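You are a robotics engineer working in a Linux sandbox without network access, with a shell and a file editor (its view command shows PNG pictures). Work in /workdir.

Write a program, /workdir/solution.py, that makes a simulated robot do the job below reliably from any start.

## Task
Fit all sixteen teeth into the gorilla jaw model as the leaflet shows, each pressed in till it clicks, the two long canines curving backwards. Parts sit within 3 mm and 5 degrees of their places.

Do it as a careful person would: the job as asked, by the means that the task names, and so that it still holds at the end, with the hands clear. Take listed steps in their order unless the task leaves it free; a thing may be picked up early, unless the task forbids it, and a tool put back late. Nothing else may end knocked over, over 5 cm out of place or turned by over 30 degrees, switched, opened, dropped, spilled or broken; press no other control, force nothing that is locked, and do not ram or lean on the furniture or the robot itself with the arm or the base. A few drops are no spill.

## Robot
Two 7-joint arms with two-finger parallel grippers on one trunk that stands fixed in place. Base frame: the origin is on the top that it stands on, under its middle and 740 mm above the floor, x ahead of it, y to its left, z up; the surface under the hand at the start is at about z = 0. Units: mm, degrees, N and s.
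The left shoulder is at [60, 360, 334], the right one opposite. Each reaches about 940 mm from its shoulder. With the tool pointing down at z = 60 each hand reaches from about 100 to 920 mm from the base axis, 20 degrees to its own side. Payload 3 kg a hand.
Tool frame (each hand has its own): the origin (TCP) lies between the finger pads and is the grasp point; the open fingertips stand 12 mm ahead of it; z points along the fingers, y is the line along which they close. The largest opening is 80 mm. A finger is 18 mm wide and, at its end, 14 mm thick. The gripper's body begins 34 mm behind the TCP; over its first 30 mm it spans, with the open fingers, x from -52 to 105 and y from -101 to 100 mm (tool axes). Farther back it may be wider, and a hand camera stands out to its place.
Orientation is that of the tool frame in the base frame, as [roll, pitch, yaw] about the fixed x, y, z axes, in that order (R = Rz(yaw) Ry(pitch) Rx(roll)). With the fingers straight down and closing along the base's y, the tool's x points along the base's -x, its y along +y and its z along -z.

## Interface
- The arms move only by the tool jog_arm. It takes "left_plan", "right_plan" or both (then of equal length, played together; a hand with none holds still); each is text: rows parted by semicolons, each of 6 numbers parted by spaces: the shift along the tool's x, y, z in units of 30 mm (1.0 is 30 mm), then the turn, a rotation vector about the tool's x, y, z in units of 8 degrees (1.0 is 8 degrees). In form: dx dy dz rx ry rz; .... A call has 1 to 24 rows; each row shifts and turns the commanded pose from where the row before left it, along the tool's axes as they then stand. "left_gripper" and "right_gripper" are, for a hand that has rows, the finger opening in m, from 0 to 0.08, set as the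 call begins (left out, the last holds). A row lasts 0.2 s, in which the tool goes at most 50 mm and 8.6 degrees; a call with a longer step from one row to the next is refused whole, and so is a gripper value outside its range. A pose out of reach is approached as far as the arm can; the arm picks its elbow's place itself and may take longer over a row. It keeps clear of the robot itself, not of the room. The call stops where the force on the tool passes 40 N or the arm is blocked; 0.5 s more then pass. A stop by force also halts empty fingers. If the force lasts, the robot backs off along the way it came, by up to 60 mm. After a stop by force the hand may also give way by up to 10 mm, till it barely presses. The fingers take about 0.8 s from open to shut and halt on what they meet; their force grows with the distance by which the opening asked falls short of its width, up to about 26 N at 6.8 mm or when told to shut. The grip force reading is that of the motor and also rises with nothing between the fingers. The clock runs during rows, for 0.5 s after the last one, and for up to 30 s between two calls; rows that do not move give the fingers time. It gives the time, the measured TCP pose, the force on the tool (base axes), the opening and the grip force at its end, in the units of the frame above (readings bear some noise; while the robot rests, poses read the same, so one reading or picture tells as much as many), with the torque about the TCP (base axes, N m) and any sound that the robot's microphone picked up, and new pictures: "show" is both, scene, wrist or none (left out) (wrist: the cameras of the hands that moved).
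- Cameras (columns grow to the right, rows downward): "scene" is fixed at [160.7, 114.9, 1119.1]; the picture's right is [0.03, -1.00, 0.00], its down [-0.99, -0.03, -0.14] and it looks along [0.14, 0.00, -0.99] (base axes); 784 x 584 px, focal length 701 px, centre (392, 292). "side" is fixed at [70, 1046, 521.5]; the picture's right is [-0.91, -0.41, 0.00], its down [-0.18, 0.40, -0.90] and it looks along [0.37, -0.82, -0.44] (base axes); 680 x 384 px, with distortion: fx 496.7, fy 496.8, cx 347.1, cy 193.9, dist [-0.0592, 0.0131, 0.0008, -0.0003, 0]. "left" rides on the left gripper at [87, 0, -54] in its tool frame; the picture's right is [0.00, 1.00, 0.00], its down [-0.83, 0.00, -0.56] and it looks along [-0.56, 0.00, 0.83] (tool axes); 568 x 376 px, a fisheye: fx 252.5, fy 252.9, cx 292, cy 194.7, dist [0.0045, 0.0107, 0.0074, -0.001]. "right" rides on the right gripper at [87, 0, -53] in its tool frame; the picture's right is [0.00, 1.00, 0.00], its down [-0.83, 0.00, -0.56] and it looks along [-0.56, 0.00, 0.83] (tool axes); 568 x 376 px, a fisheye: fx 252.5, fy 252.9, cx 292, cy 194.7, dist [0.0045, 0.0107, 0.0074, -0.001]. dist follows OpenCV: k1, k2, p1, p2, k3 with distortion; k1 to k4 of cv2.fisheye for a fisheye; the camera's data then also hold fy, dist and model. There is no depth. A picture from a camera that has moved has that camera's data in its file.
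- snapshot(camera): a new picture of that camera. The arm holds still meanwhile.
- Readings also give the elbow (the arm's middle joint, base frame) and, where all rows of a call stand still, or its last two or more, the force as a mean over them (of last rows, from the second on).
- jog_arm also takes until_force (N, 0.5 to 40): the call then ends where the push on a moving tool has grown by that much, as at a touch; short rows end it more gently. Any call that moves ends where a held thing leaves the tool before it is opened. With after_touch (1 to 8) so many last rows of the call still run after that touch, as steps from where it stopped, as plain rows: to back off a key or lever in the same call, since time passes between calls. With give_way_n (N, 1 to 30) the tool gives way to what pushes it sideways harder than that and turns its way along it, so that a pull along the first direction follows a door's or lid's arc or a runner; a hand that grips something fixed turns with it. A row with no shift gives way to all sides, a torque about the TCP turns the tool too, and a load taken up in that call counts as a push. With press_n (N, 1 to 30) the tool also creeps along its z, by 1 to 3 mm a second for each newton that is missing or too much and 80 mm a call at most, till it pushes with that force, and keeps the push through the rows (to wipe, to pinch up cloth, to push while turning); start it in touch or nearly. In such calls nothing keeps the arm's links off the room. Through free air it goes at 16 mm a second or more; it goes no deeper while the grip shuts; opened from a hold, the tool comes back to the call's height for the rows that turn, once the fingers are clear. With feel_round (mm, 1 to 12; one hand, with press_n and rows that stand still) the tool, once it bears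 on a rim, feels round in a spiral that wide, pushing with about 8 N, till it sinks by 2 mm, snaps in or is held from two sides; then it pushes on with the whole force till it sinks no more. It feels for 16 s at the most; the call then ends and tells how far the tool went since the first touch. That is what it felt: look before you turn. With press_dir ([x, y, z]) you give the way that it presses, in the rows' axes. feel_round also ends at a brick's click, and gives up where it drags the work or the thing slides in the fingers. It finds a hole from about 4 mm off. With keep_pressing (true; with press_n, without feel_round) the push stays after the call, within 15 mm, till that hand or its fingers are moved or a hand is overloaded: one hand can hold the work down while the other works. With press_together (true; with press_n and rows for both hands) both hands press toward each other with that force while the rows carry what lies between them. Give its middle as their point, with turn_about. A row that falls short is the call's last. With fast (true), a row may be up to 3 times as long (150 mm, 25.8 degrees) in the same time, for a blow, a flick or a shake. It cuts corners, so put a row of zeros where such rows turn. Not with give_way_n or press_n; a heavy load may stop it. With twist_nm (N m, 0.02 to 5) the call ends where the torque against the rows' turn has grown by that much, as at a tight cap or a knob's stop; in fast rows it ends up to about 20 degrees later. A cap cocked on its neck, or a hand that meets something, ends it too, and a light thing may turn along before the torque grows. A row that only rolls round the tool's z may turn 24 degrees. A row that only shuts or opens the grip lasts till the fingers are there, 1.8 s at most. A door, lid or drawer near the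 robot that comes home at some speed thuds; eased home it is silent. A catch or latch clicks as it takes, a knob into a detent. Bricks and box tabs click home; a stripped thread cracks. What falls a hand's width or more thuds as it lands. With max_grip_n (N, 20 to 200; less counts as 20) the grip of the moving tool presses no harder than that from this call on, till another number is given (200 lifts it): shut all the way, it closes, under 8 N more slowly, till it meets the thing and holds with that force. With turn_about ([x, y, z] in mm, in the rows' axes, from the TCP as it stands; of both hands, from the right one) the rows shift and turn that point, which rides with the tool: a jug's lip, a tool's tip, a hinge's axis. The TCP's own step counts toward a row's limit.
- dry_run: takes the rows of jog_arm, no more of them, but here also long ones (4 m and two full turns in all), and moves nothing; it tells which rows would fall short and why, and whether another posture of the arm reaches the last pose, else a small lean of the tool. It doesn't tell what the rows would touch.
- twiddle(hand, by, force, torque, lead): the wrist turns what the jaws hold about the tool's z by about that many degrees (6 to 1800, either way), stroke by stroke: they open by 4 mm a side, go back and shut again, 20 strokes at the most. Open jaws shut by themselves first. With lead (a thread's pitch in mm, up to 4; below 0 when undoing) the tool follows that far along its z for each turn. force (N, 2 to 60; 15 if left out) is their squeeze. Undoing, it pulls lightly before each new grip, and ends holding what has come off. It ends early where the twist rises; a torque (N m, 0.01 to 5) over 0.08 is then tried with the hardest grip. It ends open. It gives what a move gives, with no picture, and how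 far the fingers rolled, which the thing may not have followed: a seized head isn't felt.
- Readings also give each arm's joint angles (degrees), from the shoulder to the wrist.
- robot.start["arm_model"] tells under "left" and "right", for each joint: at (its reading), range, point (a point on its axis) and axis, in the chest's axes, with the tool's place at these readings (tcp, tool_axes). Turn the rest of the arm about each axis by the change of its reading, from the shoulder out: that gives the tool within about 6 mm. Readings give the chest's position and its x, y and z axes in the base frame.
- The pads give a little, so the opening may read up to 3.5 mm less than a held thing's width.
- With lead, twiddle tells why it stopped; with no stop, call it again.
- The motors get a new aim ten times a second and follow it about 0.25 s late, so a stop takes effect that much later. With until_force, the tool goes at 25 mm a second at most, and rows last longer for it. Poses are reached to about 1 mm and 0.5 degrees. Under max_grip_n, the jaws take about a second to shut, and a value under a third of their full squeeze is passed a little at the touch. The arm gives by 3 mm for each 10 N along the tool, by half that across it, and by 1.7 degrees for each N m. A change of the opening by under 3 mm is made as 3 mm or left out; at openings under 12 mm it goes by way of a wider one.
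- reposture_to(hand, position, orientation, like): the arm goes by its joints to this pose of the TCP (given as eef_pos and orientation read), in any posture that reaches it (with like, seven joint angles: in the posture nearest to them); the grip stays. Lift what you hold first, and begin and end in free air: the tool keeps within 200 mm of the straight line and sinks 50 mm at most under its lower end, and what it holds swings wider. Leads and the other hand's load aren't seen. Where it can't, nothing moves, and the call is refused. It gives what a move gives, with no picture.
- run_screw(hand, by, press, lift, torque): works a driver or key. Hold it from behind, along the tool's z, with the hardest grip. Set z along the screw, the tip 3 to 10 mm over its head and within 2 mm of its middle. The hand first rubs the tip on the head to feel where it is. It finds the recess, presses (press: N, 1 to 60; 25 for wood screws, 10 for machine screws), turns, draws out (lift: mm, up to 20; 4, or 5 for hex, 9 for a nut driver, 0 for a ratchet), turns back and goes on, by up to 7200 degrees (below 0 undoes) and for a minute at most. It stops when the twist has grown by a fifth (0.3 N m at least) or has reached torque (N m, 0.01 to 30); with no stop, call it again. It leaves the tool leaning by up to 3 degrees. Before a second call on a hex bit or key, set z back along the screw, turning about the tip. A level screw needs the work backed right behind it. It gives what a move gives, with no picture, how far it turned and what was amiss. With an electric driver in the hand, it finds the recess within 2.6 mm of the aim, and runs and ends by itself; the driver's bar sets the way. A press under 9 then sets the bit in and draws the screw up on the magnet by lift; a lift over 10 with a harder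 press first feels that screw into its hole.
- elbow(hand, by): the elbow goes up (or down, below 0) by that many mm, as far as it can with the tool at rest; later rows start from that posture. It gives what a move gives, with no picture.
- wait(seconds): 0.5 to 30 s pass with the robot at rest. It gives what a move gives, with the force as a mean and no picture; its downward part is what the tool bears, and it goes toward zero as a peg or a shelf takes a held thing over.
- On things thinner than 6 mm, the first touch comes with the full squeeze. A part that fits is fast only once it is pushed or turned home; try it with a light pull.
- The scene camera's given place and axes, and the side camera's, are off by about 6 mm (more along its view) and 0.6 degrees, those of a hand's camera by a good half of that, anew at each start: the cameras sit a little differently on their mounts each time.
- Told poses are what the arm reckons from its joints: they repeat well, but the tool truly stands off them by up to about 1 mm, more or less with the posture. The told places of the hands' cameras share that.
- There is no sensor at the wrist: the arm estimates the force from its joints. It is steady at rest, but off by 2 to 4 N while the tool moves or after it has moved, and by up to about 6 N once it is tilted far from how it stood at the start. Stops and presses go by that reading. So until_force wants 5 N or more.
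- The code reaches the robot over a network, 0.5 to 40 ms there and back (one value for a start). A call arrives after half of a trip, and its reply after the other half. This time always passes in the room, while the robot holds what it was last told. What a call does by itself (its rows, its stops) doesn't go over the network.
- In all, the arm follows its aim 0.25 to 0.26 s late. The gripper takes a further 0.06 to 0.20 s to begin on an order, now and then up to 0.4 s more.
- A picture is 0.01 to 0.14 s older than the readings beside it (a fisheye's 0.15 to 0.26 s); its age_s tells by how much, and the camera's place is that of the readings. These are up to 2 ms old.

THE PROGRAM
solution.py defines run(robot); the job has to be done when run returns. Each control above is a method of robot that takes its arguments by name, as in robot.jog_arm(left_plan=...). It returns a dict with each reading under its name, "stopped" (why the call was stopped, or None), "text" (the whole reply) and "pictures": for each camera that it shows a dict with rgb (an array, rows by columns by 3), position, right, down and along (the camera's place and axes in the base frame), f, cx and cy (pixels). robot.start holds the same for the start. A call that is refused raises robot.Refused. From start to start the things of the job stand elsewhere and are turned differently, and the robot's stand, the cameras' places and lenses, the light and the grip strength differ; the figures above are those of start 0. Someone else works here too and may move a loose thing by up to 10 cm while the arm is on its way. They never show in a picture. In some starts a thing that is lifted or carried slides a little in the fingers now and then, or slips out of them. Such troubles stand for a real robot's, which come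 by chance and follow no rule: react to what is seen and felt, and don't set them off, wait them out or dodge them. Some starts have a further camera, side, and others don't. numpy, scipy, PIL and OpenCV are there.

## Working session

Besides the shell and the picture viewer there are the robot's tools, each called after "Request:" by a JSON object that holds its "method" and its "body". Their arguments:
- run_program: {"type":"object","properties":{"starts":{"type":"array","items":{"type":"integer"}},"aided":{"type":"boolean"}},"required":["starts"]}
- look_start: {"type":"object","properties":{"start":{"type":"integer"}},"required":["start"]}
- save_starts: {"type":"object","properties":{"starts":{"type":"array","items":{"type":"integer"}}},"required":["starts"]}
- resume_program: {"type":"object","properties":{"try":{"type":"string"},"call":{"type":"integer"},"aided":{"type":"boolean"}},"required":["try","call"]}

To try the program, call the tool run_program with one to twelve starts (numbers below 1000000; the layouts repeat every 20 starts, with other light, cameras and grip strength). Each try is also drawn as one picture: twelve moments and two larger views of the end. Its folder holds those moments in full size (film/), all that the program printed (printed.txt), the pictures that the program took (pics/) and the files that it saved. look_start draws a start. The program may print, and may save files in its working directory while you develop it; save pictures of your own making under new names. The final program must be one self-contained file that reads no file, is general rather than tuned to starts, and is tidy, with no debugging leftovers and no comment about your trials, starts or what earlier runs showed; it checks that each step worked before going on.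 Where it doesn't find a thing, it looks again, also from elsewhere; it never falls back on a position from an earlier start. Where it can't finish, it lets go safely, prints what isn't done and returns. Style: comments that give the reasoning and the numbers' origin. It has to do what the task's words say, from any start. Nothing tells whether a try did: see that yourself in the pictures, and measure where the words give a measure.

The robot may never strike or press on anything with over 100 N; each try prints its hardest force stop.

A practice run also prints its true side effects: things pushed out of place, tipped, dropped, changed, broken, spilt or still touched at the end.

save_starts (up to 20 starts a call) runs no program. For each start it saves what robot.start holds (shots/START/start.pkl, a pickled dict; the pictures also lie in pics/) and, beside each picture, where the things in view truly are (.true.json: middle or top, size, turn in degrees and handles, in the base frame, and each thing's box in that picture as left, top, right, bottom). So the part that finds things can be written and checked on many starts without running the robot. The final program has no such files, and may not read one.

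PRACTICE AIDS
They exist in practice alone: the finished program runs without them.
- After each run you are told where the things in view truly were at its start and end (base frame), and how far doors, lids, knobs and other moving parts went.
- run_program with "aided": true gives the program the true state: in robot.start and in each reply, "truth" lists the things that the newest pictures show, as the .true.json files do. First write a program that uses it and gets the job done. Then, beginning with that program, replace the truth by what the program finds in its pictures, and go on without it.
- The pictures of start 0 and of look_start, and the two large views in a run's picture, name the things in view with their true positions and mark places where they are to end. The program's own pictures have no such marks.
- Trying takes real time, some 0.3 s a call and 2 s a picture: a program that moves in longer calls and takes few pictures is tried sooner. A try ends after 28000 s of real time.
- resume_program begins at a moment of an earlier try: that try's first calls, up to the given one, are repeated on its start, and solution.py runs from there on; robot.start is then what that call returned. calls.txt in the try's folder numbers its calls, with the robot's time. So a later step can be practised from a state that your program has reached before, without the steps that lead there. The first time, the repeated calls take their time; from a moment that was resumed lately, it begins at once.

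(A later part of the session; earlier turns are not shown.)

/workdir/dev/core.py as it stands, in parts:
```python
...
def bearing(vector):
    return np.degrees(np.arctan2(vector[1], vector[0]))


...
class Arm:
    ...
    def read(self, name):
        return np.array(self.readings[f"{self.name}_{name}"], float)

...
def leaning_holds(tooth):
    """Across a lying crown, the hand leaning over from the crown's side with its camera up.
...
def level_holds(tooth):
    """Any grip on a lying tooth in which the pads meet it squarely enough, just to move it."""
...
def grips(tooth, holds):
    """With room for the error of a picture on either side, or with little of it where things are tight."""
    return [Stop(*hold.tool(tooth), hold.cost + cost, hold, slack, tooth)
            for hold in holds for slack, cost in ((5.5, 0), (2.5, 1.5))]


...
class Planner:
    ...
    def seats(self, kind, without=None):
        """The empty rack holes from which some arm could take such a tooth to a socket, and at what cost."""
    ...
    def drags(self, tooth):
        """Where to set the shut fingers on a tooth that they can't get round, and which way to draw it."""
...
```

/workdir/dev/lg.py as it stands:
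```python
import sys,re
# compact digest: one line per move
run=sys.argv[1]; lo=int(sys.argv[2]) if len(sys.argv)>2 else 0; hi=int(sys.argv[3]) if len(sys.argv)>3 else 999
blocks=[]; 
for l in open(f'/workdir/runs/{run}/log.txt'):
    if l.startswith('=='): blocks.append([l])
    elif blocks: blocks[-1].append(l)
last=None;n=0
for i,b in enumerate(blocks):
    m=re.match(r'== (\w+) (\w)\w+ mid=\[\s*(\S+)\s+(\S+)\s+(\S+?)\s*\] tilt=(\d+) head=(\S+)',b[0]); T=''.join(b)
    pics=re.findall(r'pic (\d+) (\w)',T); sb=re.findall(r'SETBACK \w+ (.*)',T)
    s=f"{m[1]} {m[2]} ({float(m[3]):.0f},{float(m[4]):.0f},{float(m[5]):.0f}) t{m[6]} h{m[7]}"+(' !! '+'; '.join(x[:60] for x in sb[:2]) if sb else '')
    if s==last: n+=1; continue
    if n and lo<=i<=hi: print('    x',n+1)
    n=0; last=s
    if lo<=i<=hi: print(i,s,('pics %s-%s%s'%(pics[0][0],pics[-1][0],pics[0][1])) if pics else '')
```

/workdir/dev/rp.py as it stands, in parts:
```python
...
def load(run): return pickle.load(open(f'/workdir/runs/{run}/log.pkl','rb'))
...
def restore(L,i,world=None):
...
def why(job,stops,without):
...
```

View /workdir/v/o.png

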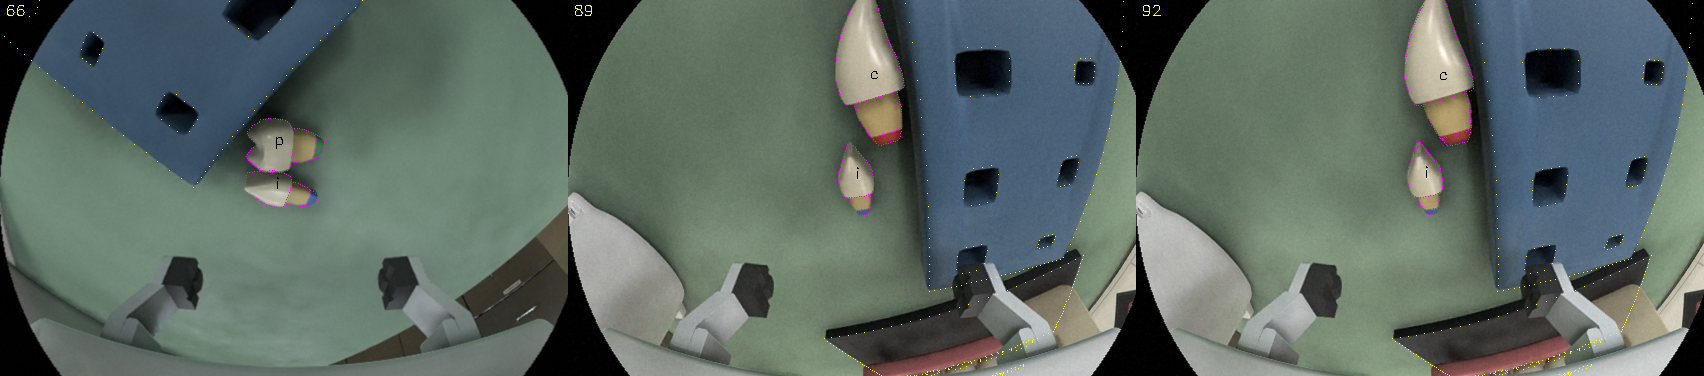

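Request:
{"method": "run_program", "body": {"starts": [3,4,7,8,9,10,11,12], "aided": true}}

```text
start 3: the program ran to its end; ended at 1517 s after 762 calls; force stops 0; side effects: none; picture: runs/018_start3/film.png
truly, at the start (base frame, mm): gorilla jaw model middle [379.0, 145.0, 47.0], turned -82.0 degrees; molar tooth middle [310.0, 297.0, 11.0], turned -34.0 degrees; incisor tooth middle [457.0, 533.0, 7.0], turned -95.0 degrees; canine tooth middle [344.0, 437.0, 11.0], turned 120.0 degrees; premolar tooth middle [482.0, 348.0, 10.0], turned -171.0 degrees; molar tooth middle [518.0, 401.0, 12.0], turned 10.0 degrees; incisor tooth middle [323.0, 383.0, 7.0], turned -75.0 degrees; molar tooth middle [486.0, 428.0, 12.0], turned -88.0 degrees; premolar tooth middle [435.0, 520.0, 10.0], turned 30.0 degrees; molar tooth middle [381.0, -253.0, 11.0], turned -152.0 degrees; premolar tooth middle [528.0, 0.0, 10.0], turned 74.0 degrees; incisor tooth middle [478.0, -198.0, 7.0], turned 106.0 degrees; molar tooth middle [477.0, -32.0, 11.0], turned -171.0 degrees; premolar tooth middle [328.0, -275.0, 10.0], turned 96.0 degrees; canine tooth middle [304.0, -166.0, 11.0], turned -50.0 degrees; molar tooth middle [490.0, -96.0, 11.0], turned -82.0 degrees
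truly, at the end (base frame, mm): gorilla jaw model middle [380.0, 145.0, 47.0], turned -82.0 degrees; molar tooth middle [394.0, 198.0, 52.0], turned -81.0 degrees; incisor tooth middle [280.0, 158.0, 55.0], turned -82.0 degrees; canine tooth middle [344.0, 437.0, 11.0], turned 120.0 degrees; premolar tooth middle [315.0, 186.0, 53.0], turned -81.0 degrees; molar tooth middle [438.0, 103.0, 52.0], turned 98.0 degrees; incisor tooth middle [323.0, 383.0, 7.0], turned -75.0 degrees; molar tooth middle [363.0, 193.0, 52.0], turned -82.0 degrees; premolar tooth middle [329.0, 87.0, 53.0], turned -82.0 degrees; molar tooth middle [408.0, 99.0, 52.0], turned 99.0 degrees; premolar tooth middle [352.0, 91.0, 53.0], turned 98.0 degrees; incisor tooth middle [283.0, 122.0, 55.0], turned 99.0 degrees; molar tooth middle [424.0, 202.0, 52.0], turned -81.0 degrees; premolar tooth middle [337.0, 190.0, 53.0], turned 97.0 degrees; canine tooth middle [304.0, 85.0, 63.0], turned -82.0 degrees; molar tooth middle [378.0, 94.0, 52.0], turned -82.0 degrees
Beginning anew: the molar isn't where it was.
Not done: incisor, canine.
calls 762 pics 91 fitted 14 cpu 322

start 4: the program ran to its end; ended at 1426 s after 835 calls; force stops 0; side effects: none; picture: runs/018_start4/film.png
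truly, at the start (base frame, mm): gorilla jaw model middle [359.0, 65.0, 47.0], turned 100.0 degrees; molar tooth middle [519.0, 314.0, 11.0], turned -60.0 degrees; incisor tooth middle [360.0, 239.0, 7.0], turned 144.0 degrees; canine tooth middle [358.0, 500.0, 11.0], turned -115.0 degrees; premolar tooth middle [420.0, 216.0, 10.0], turned 171.0 degrees; molar tooth middle [302.0, 456.0, 11.0], turned -170.0 degrees; incisor tooth middle [457.0, 361.0, 9.0], turned 39.0 degrees; molar tooth middle [301.0, 324.0, 12.0], turned -48.0 degrees; premolar tooth middle [524.0, 252.0, 10.0], turned 83.0 degrees; molar tooth middle [492.0, -319.0, 11.0], turned -7.0 degrees; premolar tooth middle [326.0, -275.0, 10.0], turned -105.0 degrees; incisor tooth middle [460.0, -193.0, 7.0], turned 88.0 degrees; molar tooth middle [299.0, -97.0, 11.0], turned 84.0 degrees; premolar tooth middle [479.0, -112.0, 10.0], turned 27.0 degrees; canine tooth middle [235.0, -194.0, 11.0], turned 130.0 degrees; molar tooth middle [231.0, -136.0, 11.0], turned 114.0 degrees
truly, at the end (base frame, mm): gorilla jaw model middle [359.0, 65.0, 47.0], turned 100.0 degrees; molar tooth middle [376.0, 17.0, 52.0], turned -80.0 degrees; incisor tooth middle [458.0, 73.0, 55.0], turned -79.0 degrees; canine tooth middle [434.0, 128.0, 63.0], turned 101.0 degrees; premolar tooth middle [425.0, 26.0, 53.0], turned 100.0 degrees; molar tooth middle [360.0, 116.0, 52.0], turned 100.0 degrees; incisor tooth middle [450.0, 108.0, 55.0], turned 100.0 degrees; molar tooth middle [330.0, 111.0, 52.0], turned -81.0 degrees; premolar tooth middle [403.0, 22.0, 53.0], turned -80.0 degrees; molar tooth middle [316.0, 7.0, 52.0], turned -80.0 degrees; premolar tooth middle [408.0, 124.0, 53.0], turned 100.0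 degrees; incisor tooth middle [455.0, 91.0, 55.0], turned 101.0 degrees; molar tooth middle [346.0, 12.0, 52.0], turned -80.0 degrees; premolar tooth middle [386.0, 120.0, 53.0], turned -80.0 degrees; canine tooth middle [450.0, 31.0, 63.0], turned 101.0 degrees; molar tooth middle [299.0, 106.0, 52.0], turned 99.0 degrees
Beginning anew: from close by, there is no room to take the incisor.
Beginning anew: the left arm didn't get to its aim.
Beginning anew: the fingers missed the incisor.
All sixteen teeth have clicked home.
calls 835 pics 98 fitted 16 cpu 155

start 7: the program ran to its end; ended at 1449 s after 808 calls; force stops 0; side effects: none; picture: runs/018_start7/film.png
truly, at the start (base frame, mm): gorilla jaw model middle [310.0, 11.0, 47.0], turned 88.0 degrees; molar tooth middle [250.0, 265.0, 11.0], turned 159.0 degrees; incisor tooth middle [512.0, 159.0, 9.0], turned 153.0 degrees; canine tooth middle [459.0, 453.0, 11.0], turned 113.0 degrees; premolar tooth middle [418.0, 141.0, 10.0], turned -101.0 degrees; molar tooth middle [277.0, 387.0, 12.0], turned 46.0 degrees; incisor tooth middle [450.0, 317.0, 7.0], turned 59.0 degrees; molar tooth middle [475.0, 309.0, 12.0], turned 127.0 degrees; premolar tooth middle [271.0, 189.0, 10.0], turned 146.0 degrees; molar tooth middle [380.0, -352.0, 11.0], turned 159.0 degrees; premolar tooth middle [435.0, -222.0, 10.0], turned -151.0 degrees; incisor tooth middle [447.0, -364.0, 7.0], turned -99.0 degrees; molar tooth middle [266.0, -363.0, 11.0], turned -33.0 degrees; premolar tooth middle [471.0, -272.0, 10.0], turned 160.0 degrees; canine tooth middle [325.0, -407.0, 11.0], turned 123.0 degrees; molar tooth middle [261.0, -222.0, 11.0], turned -176.0 degrees
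truly, at the end (base frame, mm): gorilla jaw model middle [310.0, 12.0, 47.0], turned 88.0 degrees; molar tooth middle [321.0, 61.0, 52.0], turned 88.0 degrees; incisor tooth middle [409.0, 17.0, 55.0], turned -92.0 degrees; canine tooth middle [395.0, 58.0, 63.0], turned 89.0 degrees; premolar tooth middle [344.0, -39.0, 53.0], turned -92.0 degrees; molar tooth middle [260.0, 64.0, 52.0], turned -93.0 degrees; incisor tooth middle [406.0, -18.0, 55.0], turned -91.0 degrees; molar tooth middle [317.0, -38.0, 52.0], turned -92.0 degrees; premolar tooth middle [347.0, 61.0, 53.0], turned -92.0 degrees; molar tooth middle [287.0, -37.0, 52.0], turned -92.0 degrees; premolar tooth middle [366.0, -40.0, 53.0], turned -91.0 degrees; incisor tooth middle [408.0, 0.0, 55.0], turned 89.0 degrees; molar tooth middle [290.0, 63.0, 52.0], turned 87.0 degrees; premolar tooth middle [370.0, 60.0, 53.0], turned -92.0 degrees; canine tooth middle [392.0, -40.0, 63.0], turned 89.0 degrees; molar tooth middle [256.0, -36.0, 52.0], turned -92.0 degrees
Beginning anew: from close by, there is no room to take the molar.
Not done: incisor.
calls 808 pics 92 fitted 15 cpu 201

start 8: the program ran to its end; ended at 1622 s after 876 calls; force stops 0; side effects: none; picture: runs/018_start8/film.png
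truly, at the start (base frame, mm): gorilla jaw model middle [373.0, 140.0, 47.0], turned -90.0 degrees; molar tooth middle [328.0, 551.0, 11.0], turned -46.0 degrees; incisor tooth middle [277.0, 429.0, 9.0], turned -115.0 degrees; canine tooth middle [295.0, 288.0, 11.0], turned 151.0 degrees; premolar tooth middle [239.0, 288.0, 10.0], turned 104.0 degrees; molar tooth middle [432.0, 512.0, 12.0], turned -152.0 degrees; incisor tooth middle [512.0, 293.0, 9.0], turned 174.0 degrees; molar tooth middle [294.0, 481.0, 11.0], turned 57.0 degrees; premolar tooth middle [434.0, 350.0, 10.0], turned 125.0 degrees; molar tooth middle [357.0, 12.0, 11.0], turned 130.0 degrees; premolar tooth middle [270.0, -166.0, 10.0], turned 173.0 degrees; incisor tooth middle [473.0, -180.0, 7.0], turned 59.0 degrees; molar tooth middle [475.0, -130.0, 11.0], turned 17.0 degrees; premolar tooth middle [282.0, -10.0, 10.0], turned 96.0 degrees; canine tooth middle [384.0, -87.0, 39.0], turned 6.0 degrees; molar tooth middle [377.0, -248.0, 11.0], turned 114.0 degrees
truly, at the end (base frame, mm): gorilla jaw model middle [373.0, 140.0, 47.0], turned -90.0 degrees; molar tooth middle [425.0, 190.0, 52.0], turned -90.0 degrees; incisor tooth middle [276.0, 167.0, 55.0], turned -90.0 degrees; canine tooth middle [289.0, 91.0, 63.0], turned -92.0 degrees; premolar tooth middle [315.0, 90.0, 53.0], turned -90.0 degrees; molar tooth middle [364.0, 90.0, 52.0], turned 90.0 degrees; incisor tooth middle [276.0, 114.0, 55.0], turned -91.0 degrees; molar tooth middle [294.0, 481.0, 11.0], turned 57.0 degrees; premolar tooth middle [338.0, 190.0, 53.0], turned -89.0 degrees; molar tooth middle [395.0, 190.0, 52.0], turned -91.0 degrees; premolar tooth middle [315.0, 190.0, 53.0], turned -89.0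 degrees; incisor tooth middle [274.0, 132.0, 55.0], turned 91.0 degrees; molar tooth middle [395.0, 90.0, 52.0], turned 90.0 degrees; premolar tooth middle [338.0, 90.0, 53.0], turned -90.0 degrees; canine tooth middle [289.0, 189.0, 63.0], turned -91.0 degrees; molar tooth middle [425.0, 90.0, 52.0], turned 91.0 degrees
Beginning anew: from close by, there is no room to take the molar.
Beginning anew: from close by, there is no room to take the premolar.
Beginning anew: the incisor isn't where it was.
Beginning anew: from close by, there is no room to take the incisor.
Beginning anew: from close by, there is no room to take the incisor.
Beginning anew: from close by, there is no room to take the canine.
Not done: molar.
calls 876 pics 98 fitted 15 cpu 269

start 9: the program ran to its end; ended at 1418 s after 832 calls; force stops 0; side effects: none; picture: runs/018_start9/film.png
truly, at the start (base frame, mm): gorilla jaw model middle [426.0, 28.0, 47.0], turned -91.0 degrees; molar tooth middle [490.0, 236.0, 11.0], turned 139.0 degrees; incisor tooth middle [473.0, 146.0, 7.0], turned -160.0 degrees; canine tooth middle [519.0, 314.0, 11.0], turned -92.0 degrees; premolar tooth middle [329.0, 305.0, 10.0], turned 24.0 degrees; molar tooth middle [524.0, 411.0, 12.0], turned 120.0 degrees; incisor tooth middle [296.0, 458.0, 9.0], turned -74.0 degrees; molar tooth middle [493.0, 166.0, 12.0], turned -172.0 degrees; premolar tooth middle [447.0, 460.0, 10.0], turned -39.0 degrees; molar tooth middle [430.0, -379.0, 11.0], turned 175.0 degrees; premolar tooth middle [295.0, -251.0, 10.0], turned -88.0 degrees; incisor tooth middle [508.0, -329.0, 7.0], turned 113.0 degrees; molar tooth middle [463.0, -299.0, 11.0], turned -156.0 degrees; premolar tooth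 middle [305.0, -322.0, 10.0], turned 124.0 degrees; canine tooth middle [334.0, -367.0, 11.0], turned 41.0 degrees; molar tooth middle [361.0, -103.0, 11.0], turned 168.0 degrees
truly, at the end (base frame, mm): gorilla jaw model middle [427.0, 28.0, 47.0], turned -91.0 degrees; molar tooth middle [448.0, -22.0, 52.0], turned 88.0 degrees; incisor tooth middle [328.0, 38.0, 55.0], turned -91.0 degrees; canine tooth middle [342.0, -20.0, 63.0], turned -94.0 degrees; premolar tooth middle [368.0, -21.0, 53.0], turned -90.0 degrees; molar tooth middle [478.0, -23.0, 52.0], turned 90.0 degrees; incisor tooth middle [330.0, 3.0, 55.0], turned -90.0 degrees; molar tooth middle [418.0, 78.0, 52.0], turned -92.0 degrees; premolar tooth middle [392.0, 78.0, 53.0], turned -91.0 degrees; molar tooth middle [479.0, 77.0, 52.0], turned -91.0 degrees; premolar tooth middle [391.0, -22.0, 53.0], turned -91.0 degrees; incisor tooth middle [330.0, 56.0, 55.0], turned 90.0 degrees; molar tooth middle [449.0, 78.0, 52.0], turned -91.0 degrees; premolar tooth middle [369.0, 79.0, 53.0], turned -93.0 degrees; canine tooth middle [344.0, 78.0, 63.0], turned -93.0 degrees; molar tooth middle [417.0, -22.0, 52.0], turned 90.0 degrees
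Beginning anew: the molar isn't where it was.
All sixteen teeth have clicked home.
calls 831 pics 94 fitted 16 cpu 160

start 10: the program ran to its end; ended at 1783 s after 979 calls; force stops 0; side effects: none; picture: runs/018_start10/film.png
truly, at the start (base frame, mm): gorilla jaw model middle [306.0, 91.0, 47.0], turned -88.0 degrees; molar tooth middle [283.0, 254.0, 11.0], turned 91.0 degrees; incisor tooth middle [360.0, 230.0, 9.0], turned 74.0 degrees; canine tooth middle [510.0, 161.0, 11.0], turned 72.0 degrees; premolar tooth middle [480.0, 478.0, 10.0], turned -143.0 degrees; molar tooth middle [331.0, 492.0, 12.0], turned 40.0 degrees; incisor tooth middle [556.0, 256.0, 9.0], turned 120.0 degrees; molar tooth middle [438.0, 353.0, 12.0], turned 55.0 degrees; premolar tooth middle [267.0, 415.0, 10.0], turned 14.0 degrees; molar tooth middle [486.0, -75.0, 11.0], turned 179.0 degrees; premolar tooth middle [488.0, -284.0, 10.0], turned -142.0 degrees; incisor tooth middle [315.0, -272.0, 7.0], turned -169.0 degrees; molar tooth middle [307.0, -185.0, 11.0], turned 68.0 degrees; premolar tooth middle [348.0, -52.0, 10.0], turned -150.0 degrees; canine tooth middle [547.0, -169.0, 11.0], turned -35.0 degrees; molar tooth middle [385.0, -302.0, 11.0], turned 13.0 degrees
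truly, at the end (base frame, mm): gorilla jaw model middle [306.0, 91.0, 47.0], turned -88.0 degrees; molar tooth middle [298.0, 41.0, 52.0], turned 91.0 degrees; incisor tooth middle [207.0, 79.0, 55.0], turned 92.0 degrees; canine tooth middle [221.0, 138.0, 63.0], turned -90.0 degrees; premolar tooth middle [269.0, 140.0, 53.0], turned -88.0 degrees; molar tooth middle [329.0, 42.0, 52.0], turned 91.0 degrees; incisor tooth middle [207.0, 97.0, 55.0], turned -87.0 degrees; molar tooth middle [356.0, 143.0, 52.0], turned -89.0 degrees; premolar tooth middle [249.0, 40.0, 53.0], turned -89.0 degrees; molar tooth middle [359.0, 43.0, 52.0], turned 92.0 degrees; premolar tooth middle [246.0, 139.0, 53.0], turned -88.0 degrees; incisor tooth middle [210.0, 62.0, 55.0], turned 92.0 degrees; molar tooth middle [326.0, 142.0, 52.0], turned -88.0 degrees; premolar tooth middle [272.0, 40.0, 53.0], turned -88.0 degrees; canine tooth middle [224.0, 40.0, 63.0], turned -89.0 degrees; molar tooth middle [295.0, 141.0, 52.0], turned 93.0 degrees
Beginning anew: the tooth slipped out.
Beginning anew: the fingers missed the molar.
Beginning anew: the fingers missed the premolar.
Beginning anew: from close by, there is no room to take the incisor.
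Beginning anew: the tooth slipped out.
All sixteen teeth have clicked home.
calls 979 pics 109 fitted 16 cpu 237

start 11: the program ran to its end; ended at 1590 s after 880 calls; force stops 0; side effects: none; picture: runs/018_start11/film.png
truly, at the start (base frame, mm): gorilla jaw model middle [443.0, 62.0, 47.0], turned -87.0 degrees; molar tooth middle [292.0, 330.0, 11.0], turned -93.0 degrees; incisor tooth middle [340.0, 458.0, 9.0], turned 92.0 degrees; canine tooth middle [525.0, 333.0, 11.0], turned -112.0 degrees; premolar tooth middle [355.0, 219.0, 10.0], turned 68.0 degrees; molar tooth middle [538.0, 385.0, 12.0], turned -51.0 degrees; incisor tooth middle [380.0, 215.0, 9.0], turned 18.0 degrees; molar tooth middle [392.0, 471.0, 12.0], turned -64.0 degrees; premolar tooth middle [492.0, 249.0, 10.0], turned 121.0 degrees; molar tooth middle [385.0, -333.0, 11.0], turned -177.0 degrees; premolar tooth middle [534.0, -259.0, 10.0], turned 95.0 degrees; incisor tooth middle [497.0, -126.0, 7.0], turned 146.0 degrees; molar tooth middle [354.0, -141.0, 11.0], turned 39.0 degrees; premolar tooth middle [498.0, -179.0, 10.0], turned -90.0 degrees; canine tooth middle [533.0, -149.0, 11.0], turned -116.0 degrees; molar tooth middle [312.0, -299.0, 11.0], turned -100.0 degrees
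truly, at the end (base frame, mm): gorilla jaw model middle [444.0, 62.0, 47.0], turned -87.0 degrees; molar tooth middle [468.0, 13.0, 52.0], turned 93.0 degrees; incisor tooth middle [344.0, 66.0, 55.0], turned -87.0 degrees; canine tooth middle [363.0, 9.0, 63.0], turned -89.0 degrees; premolar tooth middle [388.0, 9.0, 53.0], turned -87.0 degrees; molar tooth middle [462.0, 113.0, 52.0], turned 93.0 degrees; incisor tooth middle [348.0, 30.0, 55.0], turned -86.0 degrees; molar tooth middle [432.0, 111.0, 52.0], turned 91.0 degrees; premolar tooth middle [405.0, 110.0, 53.0], turned 93.0 degrees; molar tooth middle [493.0, 115.0, 52.0], turned 92.0 degrees; premolar tooth middle [411.0, 10.0, 53.0], turned -88.0 degrees; incisor tooth middle [345.0, 48.0, 55.0], turned 94.0 degrees; molar tooth middle [437.0, 12.0, 52.0], turned 93.0 degrees; premolar tooth middle [383.0, 109.0, 53.0], turned 91.0 degrees; canine tooth middle [357.0, 107.0, 63.0], turned -88.0 degrees; molar tooth middle [498.0, 15.0, 52.0], turned 94.0 degrees
Beginning anew: from close by, there is no room to take the canine.
All sixteen teeth have clicked home.
calls 879 pics 98 fitted 16 cpu 194

start 12: the program ran to its end; ended at 1782 s after 979 calls; force stops 0; side effects: none; picture: runs/018_start12/film.png
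truly, at the start (base frame, mm): gorilla jaw model middle [263.0, 69.0, 47.0], turned -91.0 degrees; molar tooth middle [457.0, 341.0, 11.0], turned 143.0 degrees; incisor tooth middle [438.0, 428.0, 9.0], turned -54.0 degrees; canine tooth middle [386.0, 211.0, 11.0], turned -6.0 degrees; premolar tooth middle [445.0, 480.0, 10.0], turned 38.0 degrees; molar tooth middle [252.0, 355.0, 12.0], turned 13.0 degrees; incisor tooth middle [269.0, 447.0, 9.0], turned 86.0 degrees; molar tooth middle [258.0, 315.0, 12.0], turned -152.0 degrees; premolar tooth middle [430.0, 220.0, 10.0], turned -21.0 degrees; molar tooth middle [251.0, -101.0, 11.0], turned -129.0 degrees; premolar tooth middle [316.0, -307.0, 10.0], turned -26.0 degrees; incisor tooth middle [472.0, -130.0, 7.0], turned -115.0 degrees; molar tooth middle [473.0, -182.0, 11.0], turned 111.0 degrees; premolar tooth middle [371.0, -265.0, 10.0], turned 45.0 degrees; canine tooth middle [399.0, -365.0, 11.0], turned -80.0 degrees; molar tooth middle [448.0, -58.0, 11.0], turned 86.0 degrees
truly, at the end (base frame, mm): gorilla jaw model middle [263.0, 69.0, 47.0], turned -91.0 degrees; molar tooth middle [314.0, 18.0, 52.0], turned 89.0 degrees; incisor tooth middle [167.0, 97.0, 55.0], turned -90.0 degrees; canine tooth middle [180.0, 119.0, 63.0], turned -93.0 degrees; premolar tooth middle [227.0, 20.0, 53.0], turned -91.0 degrees; molar tooth middle [255.0, 119.0, 52.0], turned 90.0 degrees; incisor tooth middle [164.0, 62.0, 55.0], turned -91.0 degrees; molar tooth middle [253.0, 19.0, 52.0], turned -91.0 degrees; premolar tooth middle [204.0, 20.0, 53.0], turned 89.0 degrees; molar tooth middle [284.0, 19.0, 52.0], turned 88.0 degrees; premolar tooth middle [228.0, 120.0, 53.0], turned -92.0 degrees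; incisor tooth middle [164.0, 79.0, 55.0], turned 90.0 degrees; molar tooth middle [316.0, 118.0, 52.0], turned -92.0 degrees; premolar tooth middle [206.0, 120.0, 53.0], turned -89.0 degrees; canine tooth middle [178.0, 21.0, 63.0], turned -91.0 degrees; molar tooth middle [285.0, 119.0, 52.0], turned -91.0 degrees
Beginning anew: from close by, there is no room to take the molar.
Beginning anew: the right arm didn't get to its aim.
Beginning anew: the right arm didn't get to its aim.
Beginning anew: the right arm didn't get to its aim.
Beginning anew: the right arm didn't get to its aim.
Beginning anew: the right arm didn't get to its aim.
Not done: incisor.
calls 978 pics 106 fitted 15 cpu 290
```

```bash
cd /workdir; for s in 3 7 8 12 4 10; do echo START $s; python dev/lg.py 018_start$s | grep '!!\|drag' | cut -c1-170; done; cat > dev/t9.py <<'E'
exec(open('/workdir/dev/rp.py').read().split("if __name__")[0])
# what can be done with the teeth left at the end
for run in sys.argv[1:]:
    L=load(run); job,arm,v=restore(L,len(L['pics'])-1,L['world']); w=job.world; P=job.planner
    print(run,'racks',[(r.p[:2],round(r.yaw)) for r in w.racks],'leaflet',w.leaflet.p[:2],'strays',w.strays)
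    for t in w.teeth:
        print(' ',t.kind,t.middle,'tilt %d head %d trust %.2f fail %d'%(t.tilt,bearing(t.R[:,2]),t.trust,t.failures),'seats',len(P.seats(t.kind)))
        print('    lean ',why(job,grips(t,leaning_holds(t)),t))
        print('    level',why(job,grips(t,level_holds(t)),t))
        print('    drags',len(P.drags(t)))
E
python dev/t9.py 018_start{3,7,8,12}
```

```text
START 3
9 stand_up m (188,54,16) t73 h-81 !! the molar isn't where it was pics 34-34l
34 fit i (424,-44,34) t0 h0 !! no move; no move pics 80-83r
37 fit c (428,-93,34) t0 h0 !! no move; no move pics 87-90r
START 7
2 stand_up m (255,263,14) t66 h-25 !! from close by, there is no room to take the molar pics 21-21r
34 fit i (377,-141,33) t0 h0 !! no move; no move pics 79-82l
START 8
12 shift i (274,431,8) t94 h155 !! no move; no move pics 39-41l
13 shift m (290,477,14) t65 h-125 !! from close by, there is no room to take the molar; no move pics 42-42l
16 shift p (243,290,10) t77 h15 !! from close by, there is no room to take the premolar pics 47-47l
26 stand_up i (380,598,8) t95 h95 !! the incisor isn't where it was pics 64-65l
29 stand_up i (470,-182,7) t86 h-143 !! from close by, there is no room to take the incisor pics 70-70l
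30 shift i (512,296,8) t94 h85 !! from close by, there is no room to take the incisor pics 71-71l
42 stand_up c (200,-60,12) t104 h-41 !! from close by, there is no room to take the canine pics 91-91l
START 12
4 shift m (255,320,14) t69 h117 !! from close by, there is no room to take the molar pics 25-25r
15 stand_up m (230,270,15) t69 h-107 !! the right arm didn't get to its aim 
19 stand_up m (230,270,15) t69 h-107 !! the right arm didn't get to its aim 
43 fit i (383,361,34) t0 h0 !! no move; no move pics 90-93r
44 stand_up c (448,682,12) t95 h-33 !! the canine isn't where it was pics 94-94l
START 4
21 shift i (459,-196,8) t86 h-112 !! from close by, there is no room to take the incisor pics 60-60r
28 shift i (458,358,8) t93 h-50 !! the left arm didn't get to its aim pics 71-73l
29 shift i (459,-195,8) t87 h-114 !! the fingers missed the incisor pics 74-76l
START 10
9 stand_up m (410,-360,14) t65 h-78 !! the tooth slipped out pics 34-35r
10 shift m (392,208,15) t70 h-13 !! the fingers missed the molar pics 36-37l
14 drag m (283,248,13) t66 h-86 pics 43-44r
21 shift p (268,410,10) t79 h-76 !! the fingers missed the premolar pics 58-59l
24 fit p (439,-240,34) t0 h0 !! no move pics 63-66l
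28 stand_up i (319,-272,7) t85 h-9 !! from close by, there is no room to take the incisor pics 73-73l
42 stand_up c (590,-360,12) t96 h-63 !! the tooth slipped out pics 96-97r
018_start3 racks [(array([408.7, 401.9]), 84), (array([ 406. , -119.1]), 96)] leaflet [589.7  88.9] strays []
  incisor [323.9 387.9   7.5] tilt 87 head 83 trust 0.98 fail 0 seats 8
    lean  n=14 room=0 (max -2.5)
    level n=474 room=32 (max 13.5) | l: ik 22 high 22 strain 22 link 22 park 22 | r: ik 31 high 27 strain 27 link 27 park 3
    drags 0
  canine [343.9 433.8  12. ] tilt 94 head 91 trust 0.99 fail 0 seats 4
    lean  n=14 room=0 (max -2.5)
    level n=346 room=0 (max -2.2)
    drags 0
018_start7 racks [(array([355.8, 299.1]), 83), (array([ 358.7, -218.3]), 95)] leaflet [519.6 -61.6] strays []
  incisor [488.   -5.4   7.5] tilt 86 head 86 trust 0.89 fail 0 seats 6
    lean  n=14 room=0 (max -17.4)
    level n=484 room=0 (max -3.5)
    drags 0
018_start8 racks [(array([357.2, 398.6]), 84), (array([ 358.5, -113.9]), 96)] leaflet [540.9 169.9] strays []
  molar [290.3 476.1  13.7] tilt 64 head -125 trust 1.52 fail 1 seats 12
    lean  n=14 room=0 (max -2.5)
    level n=964 room=93 (max 10.0) | l: ik 82 high 64 strain 64 link 64 park 64 | r: ik 2 high 0 strain 0 link 0 park 0
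    drags 0
  canine [539.1 -35.3  12. ] tilt 94 head 141 trust 0.14 fail 0 seats 0
    lean  n=14 room=0 (max -15.0)
    level n=328 room=0 (max -15.0)
    drags 0
018_start12 racks [(array([357.1, 337.5]), 86), (array([ 335.4, -151.1]), 95)] leaflet [544.9  76.4] strays []
  incisor [482.2  89.    7.6] tilt 86 head 138 trust 0.93 fail 0 seats 0
    lean  n=14 room=0 (max -1.2)
    level n=480 room=22 (max 18.2) | l: ik 22 high 22 strain 22 link 22 park 22 | r: ik 22 high 22 strain 22 link 22 park 22
    drags 94
```

```bash
cd /workdir; wc -l src/*.py; cat dev/mk.sh; cat src/a_base.py src/b_models.py
```

```text
    84 src/a_base.py
   163 src/b_models.py
   364 src/c_view.py
   153 src/d_fix.py
   236 src/e_arm.py
   145 src/f_world.py
   309 src/g_plan.py
   442 src/h_job.py
  1896 total
#!/bin/bash
# mk.sh [stop_after]: build the debug solution
cd /workdir/src; cat a_base.py b_models.py c_view.py d_fix.py e_arm.py f_world.py g_plan.py h_job.py > /workdir/dev/core.py
cat /workdir/dev/core.py /workdir/dev/dbg.py | sed "s/^STOP_AFTER = None/STOP_AFTER = ${1:-None}/" > /workdir/solution.py
python -m pyflakes /workdir/dev/core.py 2>/dev/null || python -m py_compile /workdir/solution.py
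"""Fit the sixteen teeth into the gorilla jaw model.

The teeth lie on their sides and have to go in root down, between neighbours
that leave room for the fingers only across the row. So each one is moved twice:

1. A leaning hand takes it by the crown, leans the other way and stands it in a
   hole of one of the two blue racks.
2. An upright hand takes it from there, carries it to its socket and presses
   till it clicks.

A tooth that a leaning hand can't get at is first laid on a free spot. Every
grip and every insertion is aimed from a fresh picture and checked afterwards;
a tooth that is lost on the way is looked for and begun anew.

Units are mm, degrees and N. A pose is a rotation matrix R and a position p.
"""
import itertools
from contextlib import suppress
from copy import copy
from dataclasses import dataclass, replace
from functools import partial

import cv2
import numpy as np
from scipy import ndimage
from scipy.spatial import cKDTree
from scipy.spatial.transform import Rotation

# ---------------------------------------------------------------- geometry

UP = np.array([0., 0., 1.])
DOWN = np.diag([-1., 1., -1.])  # fingers down, hand camera on the robot's side


def turn(vector):
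    return cv2.Rodrigues(np.radians(np.asarray(vector, float)))[0]


def turn_of(R):
    return Rotation.from_matrix(R).as_rotvec(degrees=True)


def rx(angle):
    return turn([angle, 0, 0])


def ry(angle):
    return turn([0, angle, 0])


def rz(angle):
    return turn([0, 0, angle])


def length(vector):
    return np.linalg.norm(vector, axis=-1)


def unit(vector):
    return vector / length(vector)[..., None]


def bearing(vector):
    return np.degrees(np.arctan2(vector[1], vector[0]))


def angle_between(a, b):
    return np.degrees(np.arccos(np.clip(a @ b, -1, 1)))


def grid(*axes):
    return np.stack(np.meshgrid(*axes, indexing="ij"), -1).reshape(-1, len(axes)).astype(float)


def box_skin(low, high, step):
    """Points on the top and the four sides of a box."""
    points = grid(*[np.linspace(a, b, int(np.ceil((b - a) / step)) + 1) for a, b in zip(low, high)])
    return points[(points == high).any(1) | (points[:, :2] == low[:2]).any(1)]


class Setback(Exception):
    """A step didn't work out; the tooth in question is looked for and begun anew."""


# ---------------------------------------------------------------- the parts

# All sizes in this section are the parts' own, measured with the hand cameras.

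ORDER = ("molar", "premolar", "incisor", "canine")  # the leaflet's steps 2 to 5


def ring(z, half_x, half_y, y=0., x=0., power=2., count=24):
    """A level cross-section; a higher power makes it more square."""
    angle = np.arange(count) * 2 * np.pi / count
    c, s = np.cos(angle), np.sin(angle)
    radius = (abs(c) ** power + abs(s) ** power) ** (-1 / power)
    return np.c_[x + half_x * radius * c, y + half_y * radius * s, np.full(count, z)]


class Shape:
    """A kind of tooth as convex pieces; origin at the neck, z up the crown.

    root, crown and cusp are rows of z, half x, half y and offset y, x. The root's
    last span has the kind's colour. rests are the (tilt, roll) in which it comes
    to lie, socket the half size of its socket, waist the z where the crown is
    widest and so where the pads belong.
    """

    def __init__(self, tip, root, crown, power, rests, socket, waist, cusp=(), bent=False):
        self.tip, self.rests, self.socket, self.waist = tip, rests, np.array(socket), waist
        self.half = np.max([row[1:3] for row in crown], 0)
        self.depth = -root[-1][0]
        root = [ring(*row, power=5.2) for row in root]
        crown = [ring(*row, power=power) for row in crown]
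        pieces = [(tip, root[2:]), ("root", root[:3]), ("under", crown[:1])]
        if bent:
            pieces += [("ivory", crown[:4])] + [("ivory", crown[i:i + 2]) for i in range(3, len(crown) - 1)]
        else:
            pieces.append(("ivory", crown))
        if cusp:
            one = np.vstack([ring(*row, count=12) for row in cusp])
            pieces += [("ivory", [one * (sx, sy, 1)]) for sx in (-1, 1) for sy in ((-1, 1) if cusp[0][3] else (1,))]
        self.colours = [colour for colour, _ in pieces]
        self.vertices = np.vstack([np.vstack(rings) for _, rings in pieces])
        self.starts = np.cumsum([0] + [len(np.vstack(rings)) for _, rings in pieces])
        # Half a turn about z changes nothing, save on the bent canine.
        self.flips = (0,) if bent else (0, 180)
        # The skin at about 3 mm, for keeping clear of it.
        rings = np.array(root[::-1] + crown)
        skin = np.vstack([self.vertices, ((rings[1:] + rings[:-1]) / 2).reshape(-1, 3)])
        self.skin = skin[np.unique(np.round(skin / 3), axis=0, return_index=True)[1]]


SHAPES = {
    "molar": Shape(
        "yellow", [(0, 8, 10.5), (-6.9, 8, 10.5), (-12, 6.4, 8.2), (-16.5, 4.4, 5.5)],
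        [(0, 11.8, 13.1), (3, 13, 14.4), (9, 13, 14.5), (13, 12.3, 13.5)], 3.4,
        [(69.5, 0), (65.5, 90), (73, 45), (73, 135), (180, 0)], (8.3, 10.8), 6.5,
        cusp=[(10, 6.1, 6.7, 6.9, 6.4), (14, 5.4, 6.1, 6.9, 6.4), (16.4, 3, 2.7, 6.9, 6.4), (17.2, .6, .6, 6.9, 6.4)]),
    "premolar": Shape(
        "green", [(0, 7.5, 5.4), (-7, 7.5, 5.4), (-12, 5.8, 4.3), (-16.8, 3.8, 2.9)],
        [(0, 10.3, 9.5), (3, 11.4, 10.1), (9, 11.5, 10.3), (13.5, 11, 8.9)], 3.7,
        [(78, 0), (80, 90)], (7.8, 5.8), 6.5,
        cusp=[(11, 5.7, 9.8, 0, 5.9), (16, 4, 5.8, 0, 5.9), (18.5, 1.8, 2.3, 0, 5.9), (19.5, .4, .4, 0, 5.9)]),
    "incisor": Shape(
        "blue", [(0, 4.5, 5.4), (-6.8, 4.5, 5.4), (-12, 3.5, 4.2), (-16.9, 2.4, 2.8)],
        [(0, 7.2, 7.9), (3, 7.5, 8.5), (8.9, 7.9, 8.4), (11, 8, 7.4), (19, 8.1, 3.3), (22.4, 7.7, 1.2)], 3.3,
        [(94, 0), (86, 90)], (4.8, 5.8), 6),
    "canine": Shape(
        "red", [(0, 7.2, 8.9), (-7, 7.2, 8.9), (-16, 5.8, 6.9), (-20.8, 3.6, 4.7)],
        [(0, 11.4, 12.3), (4, 12, 13), (10.8, 11.7, 12.8, .1), (15, 10.8, 11.8, .5), (22, 8.9, 9.9, 1.8),
         (29, 6.9, 7.7, 4), (36, 4.5, 5, 7.1), (41, 1.9, 2.4, 9.8), (42.9, .7, .5, 10.7)], 3.0,
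        [(96, 90), (96, 270), (105, 0)], (7.8, 9.3), 6.5, bent=True),
}


@dataclass(eq=False)
class Tooth:
    kind: str
    R: np.ndarray
    p: np.ndarray
    floor: float = 0.   # height of what it lies on
    trust: float = 0.   # how good the picture was that gave this pose; about 1 from 25 cm
    failures: int = 0

    @property
    def shape(self):
        return SHAPES[self.kind]

    @property
    def middle(self):
        return self.p + self.shape.waist * self.R[:, 2]

    @property
    def tilt(self):
        return angle_between(self.R[:, 2], UP)

    def skin(self):
        return self.shape.skin @ self.R.T + self.p

    def solid(self, margin):
        """A pose and, in its frame, a box round the crown and one round the root."""
        vertices = self.shape.vertices
        parts = vertices[vertices[:, 2] >= 0], vertices[vertices[:, 2] < 0]
        boxes = np.array([[part.min(0) - margin, part.max(0) + margin] for part in parts])
        boxes[1, 1, 2] = 0
        return self.R, self.p, boxes

    def moved(self, R, p):
        return replace(self, R=R @ self.R, p=R @ self.p + p)

    def turned(self, R, about):
        return self.moved(R, about - R @ about)


@dataclass(eq=False)
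class Hole:
    """A socket or a rack hole: its place on the top, and the turn of a tooth in it."""
    kind: str
    x: float
    y: float
    yaw: float = 0.


@dataclass(eq=False)
class Fixture:
    """The jaw or a rack: something with holes that stands flat on the table."""
    yaw: float
    p: np.ndarray
    holes: list

    def place(self, points):
        return np.asarray(points, float) @ rz(self.yaw).T + self.p

    def local(self, points):
        return (points - self.p) @ rz(self.yaw)

    def covers(self, point, margin=0.):
        return (abs(self.local(point)[..., :2]) < self.HALF + margin).all(-1)

    def seated(self, hole, flip=0):
        """The tooth as it stands when it is all the way in."""
        return Tooth(hole.kind, rz(self.yaw + hole.yaw + flip), self.place([hole.x, hole.y, self.SEAT]))


class Rack(Fixture):
    HALF, TOP, SEAT = np.array([99, 51]), 27.7, 28.
    PLAY = .65  # its holes are this much wider than the sockets, each side
    PLACES = grid([-75, -25, 25, 75], [-26, 26])
    BLOCKS = np.array([[[-99, -51, 0], [99, 51, TOP]]])


class Jaw(Fixture):
    """Origin under the middle of the black plate, y towards the rami (backwards)."""
    HALF, PLATE, TOP, SEAT = np.array([95, 130]), 10., 49.5, 51.6
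    PLAY = 0.
    BLOCKS = np.array([[[-95, -130, 0], [95, 130, PLATE]],
                       [[-66, -101, 22], [-34, 76, TOP]], [[34, -101, 22], [66, 76, TOP]],  # gums
                       [[-42, -113, 22], [42, -84, TOP]],
                       [[-65, 72, PLATE], [-46, 127, 94]], [[46, 72, PLATE], [65, 127, 94]]])  # rami
    # Back to front, and the incisors from one end: then one side of each socket is still free.
    SOCKETS = ([Hole("molar", x, y) for y in (52, 21.5, -9.1) for x in (-50, 50)]
               + [Hole("premolar", x, y) for y in (-35.6, -58.1) for x in (-50, 50)]
               + [Hole("incisor", x, y) for x, y in ((-27, -97.2), (-9, -99.2), (9, -99.2), (27, -97.2))]
               + [Hole("canine", x, -84.1) for x in (-50, 50)])
```

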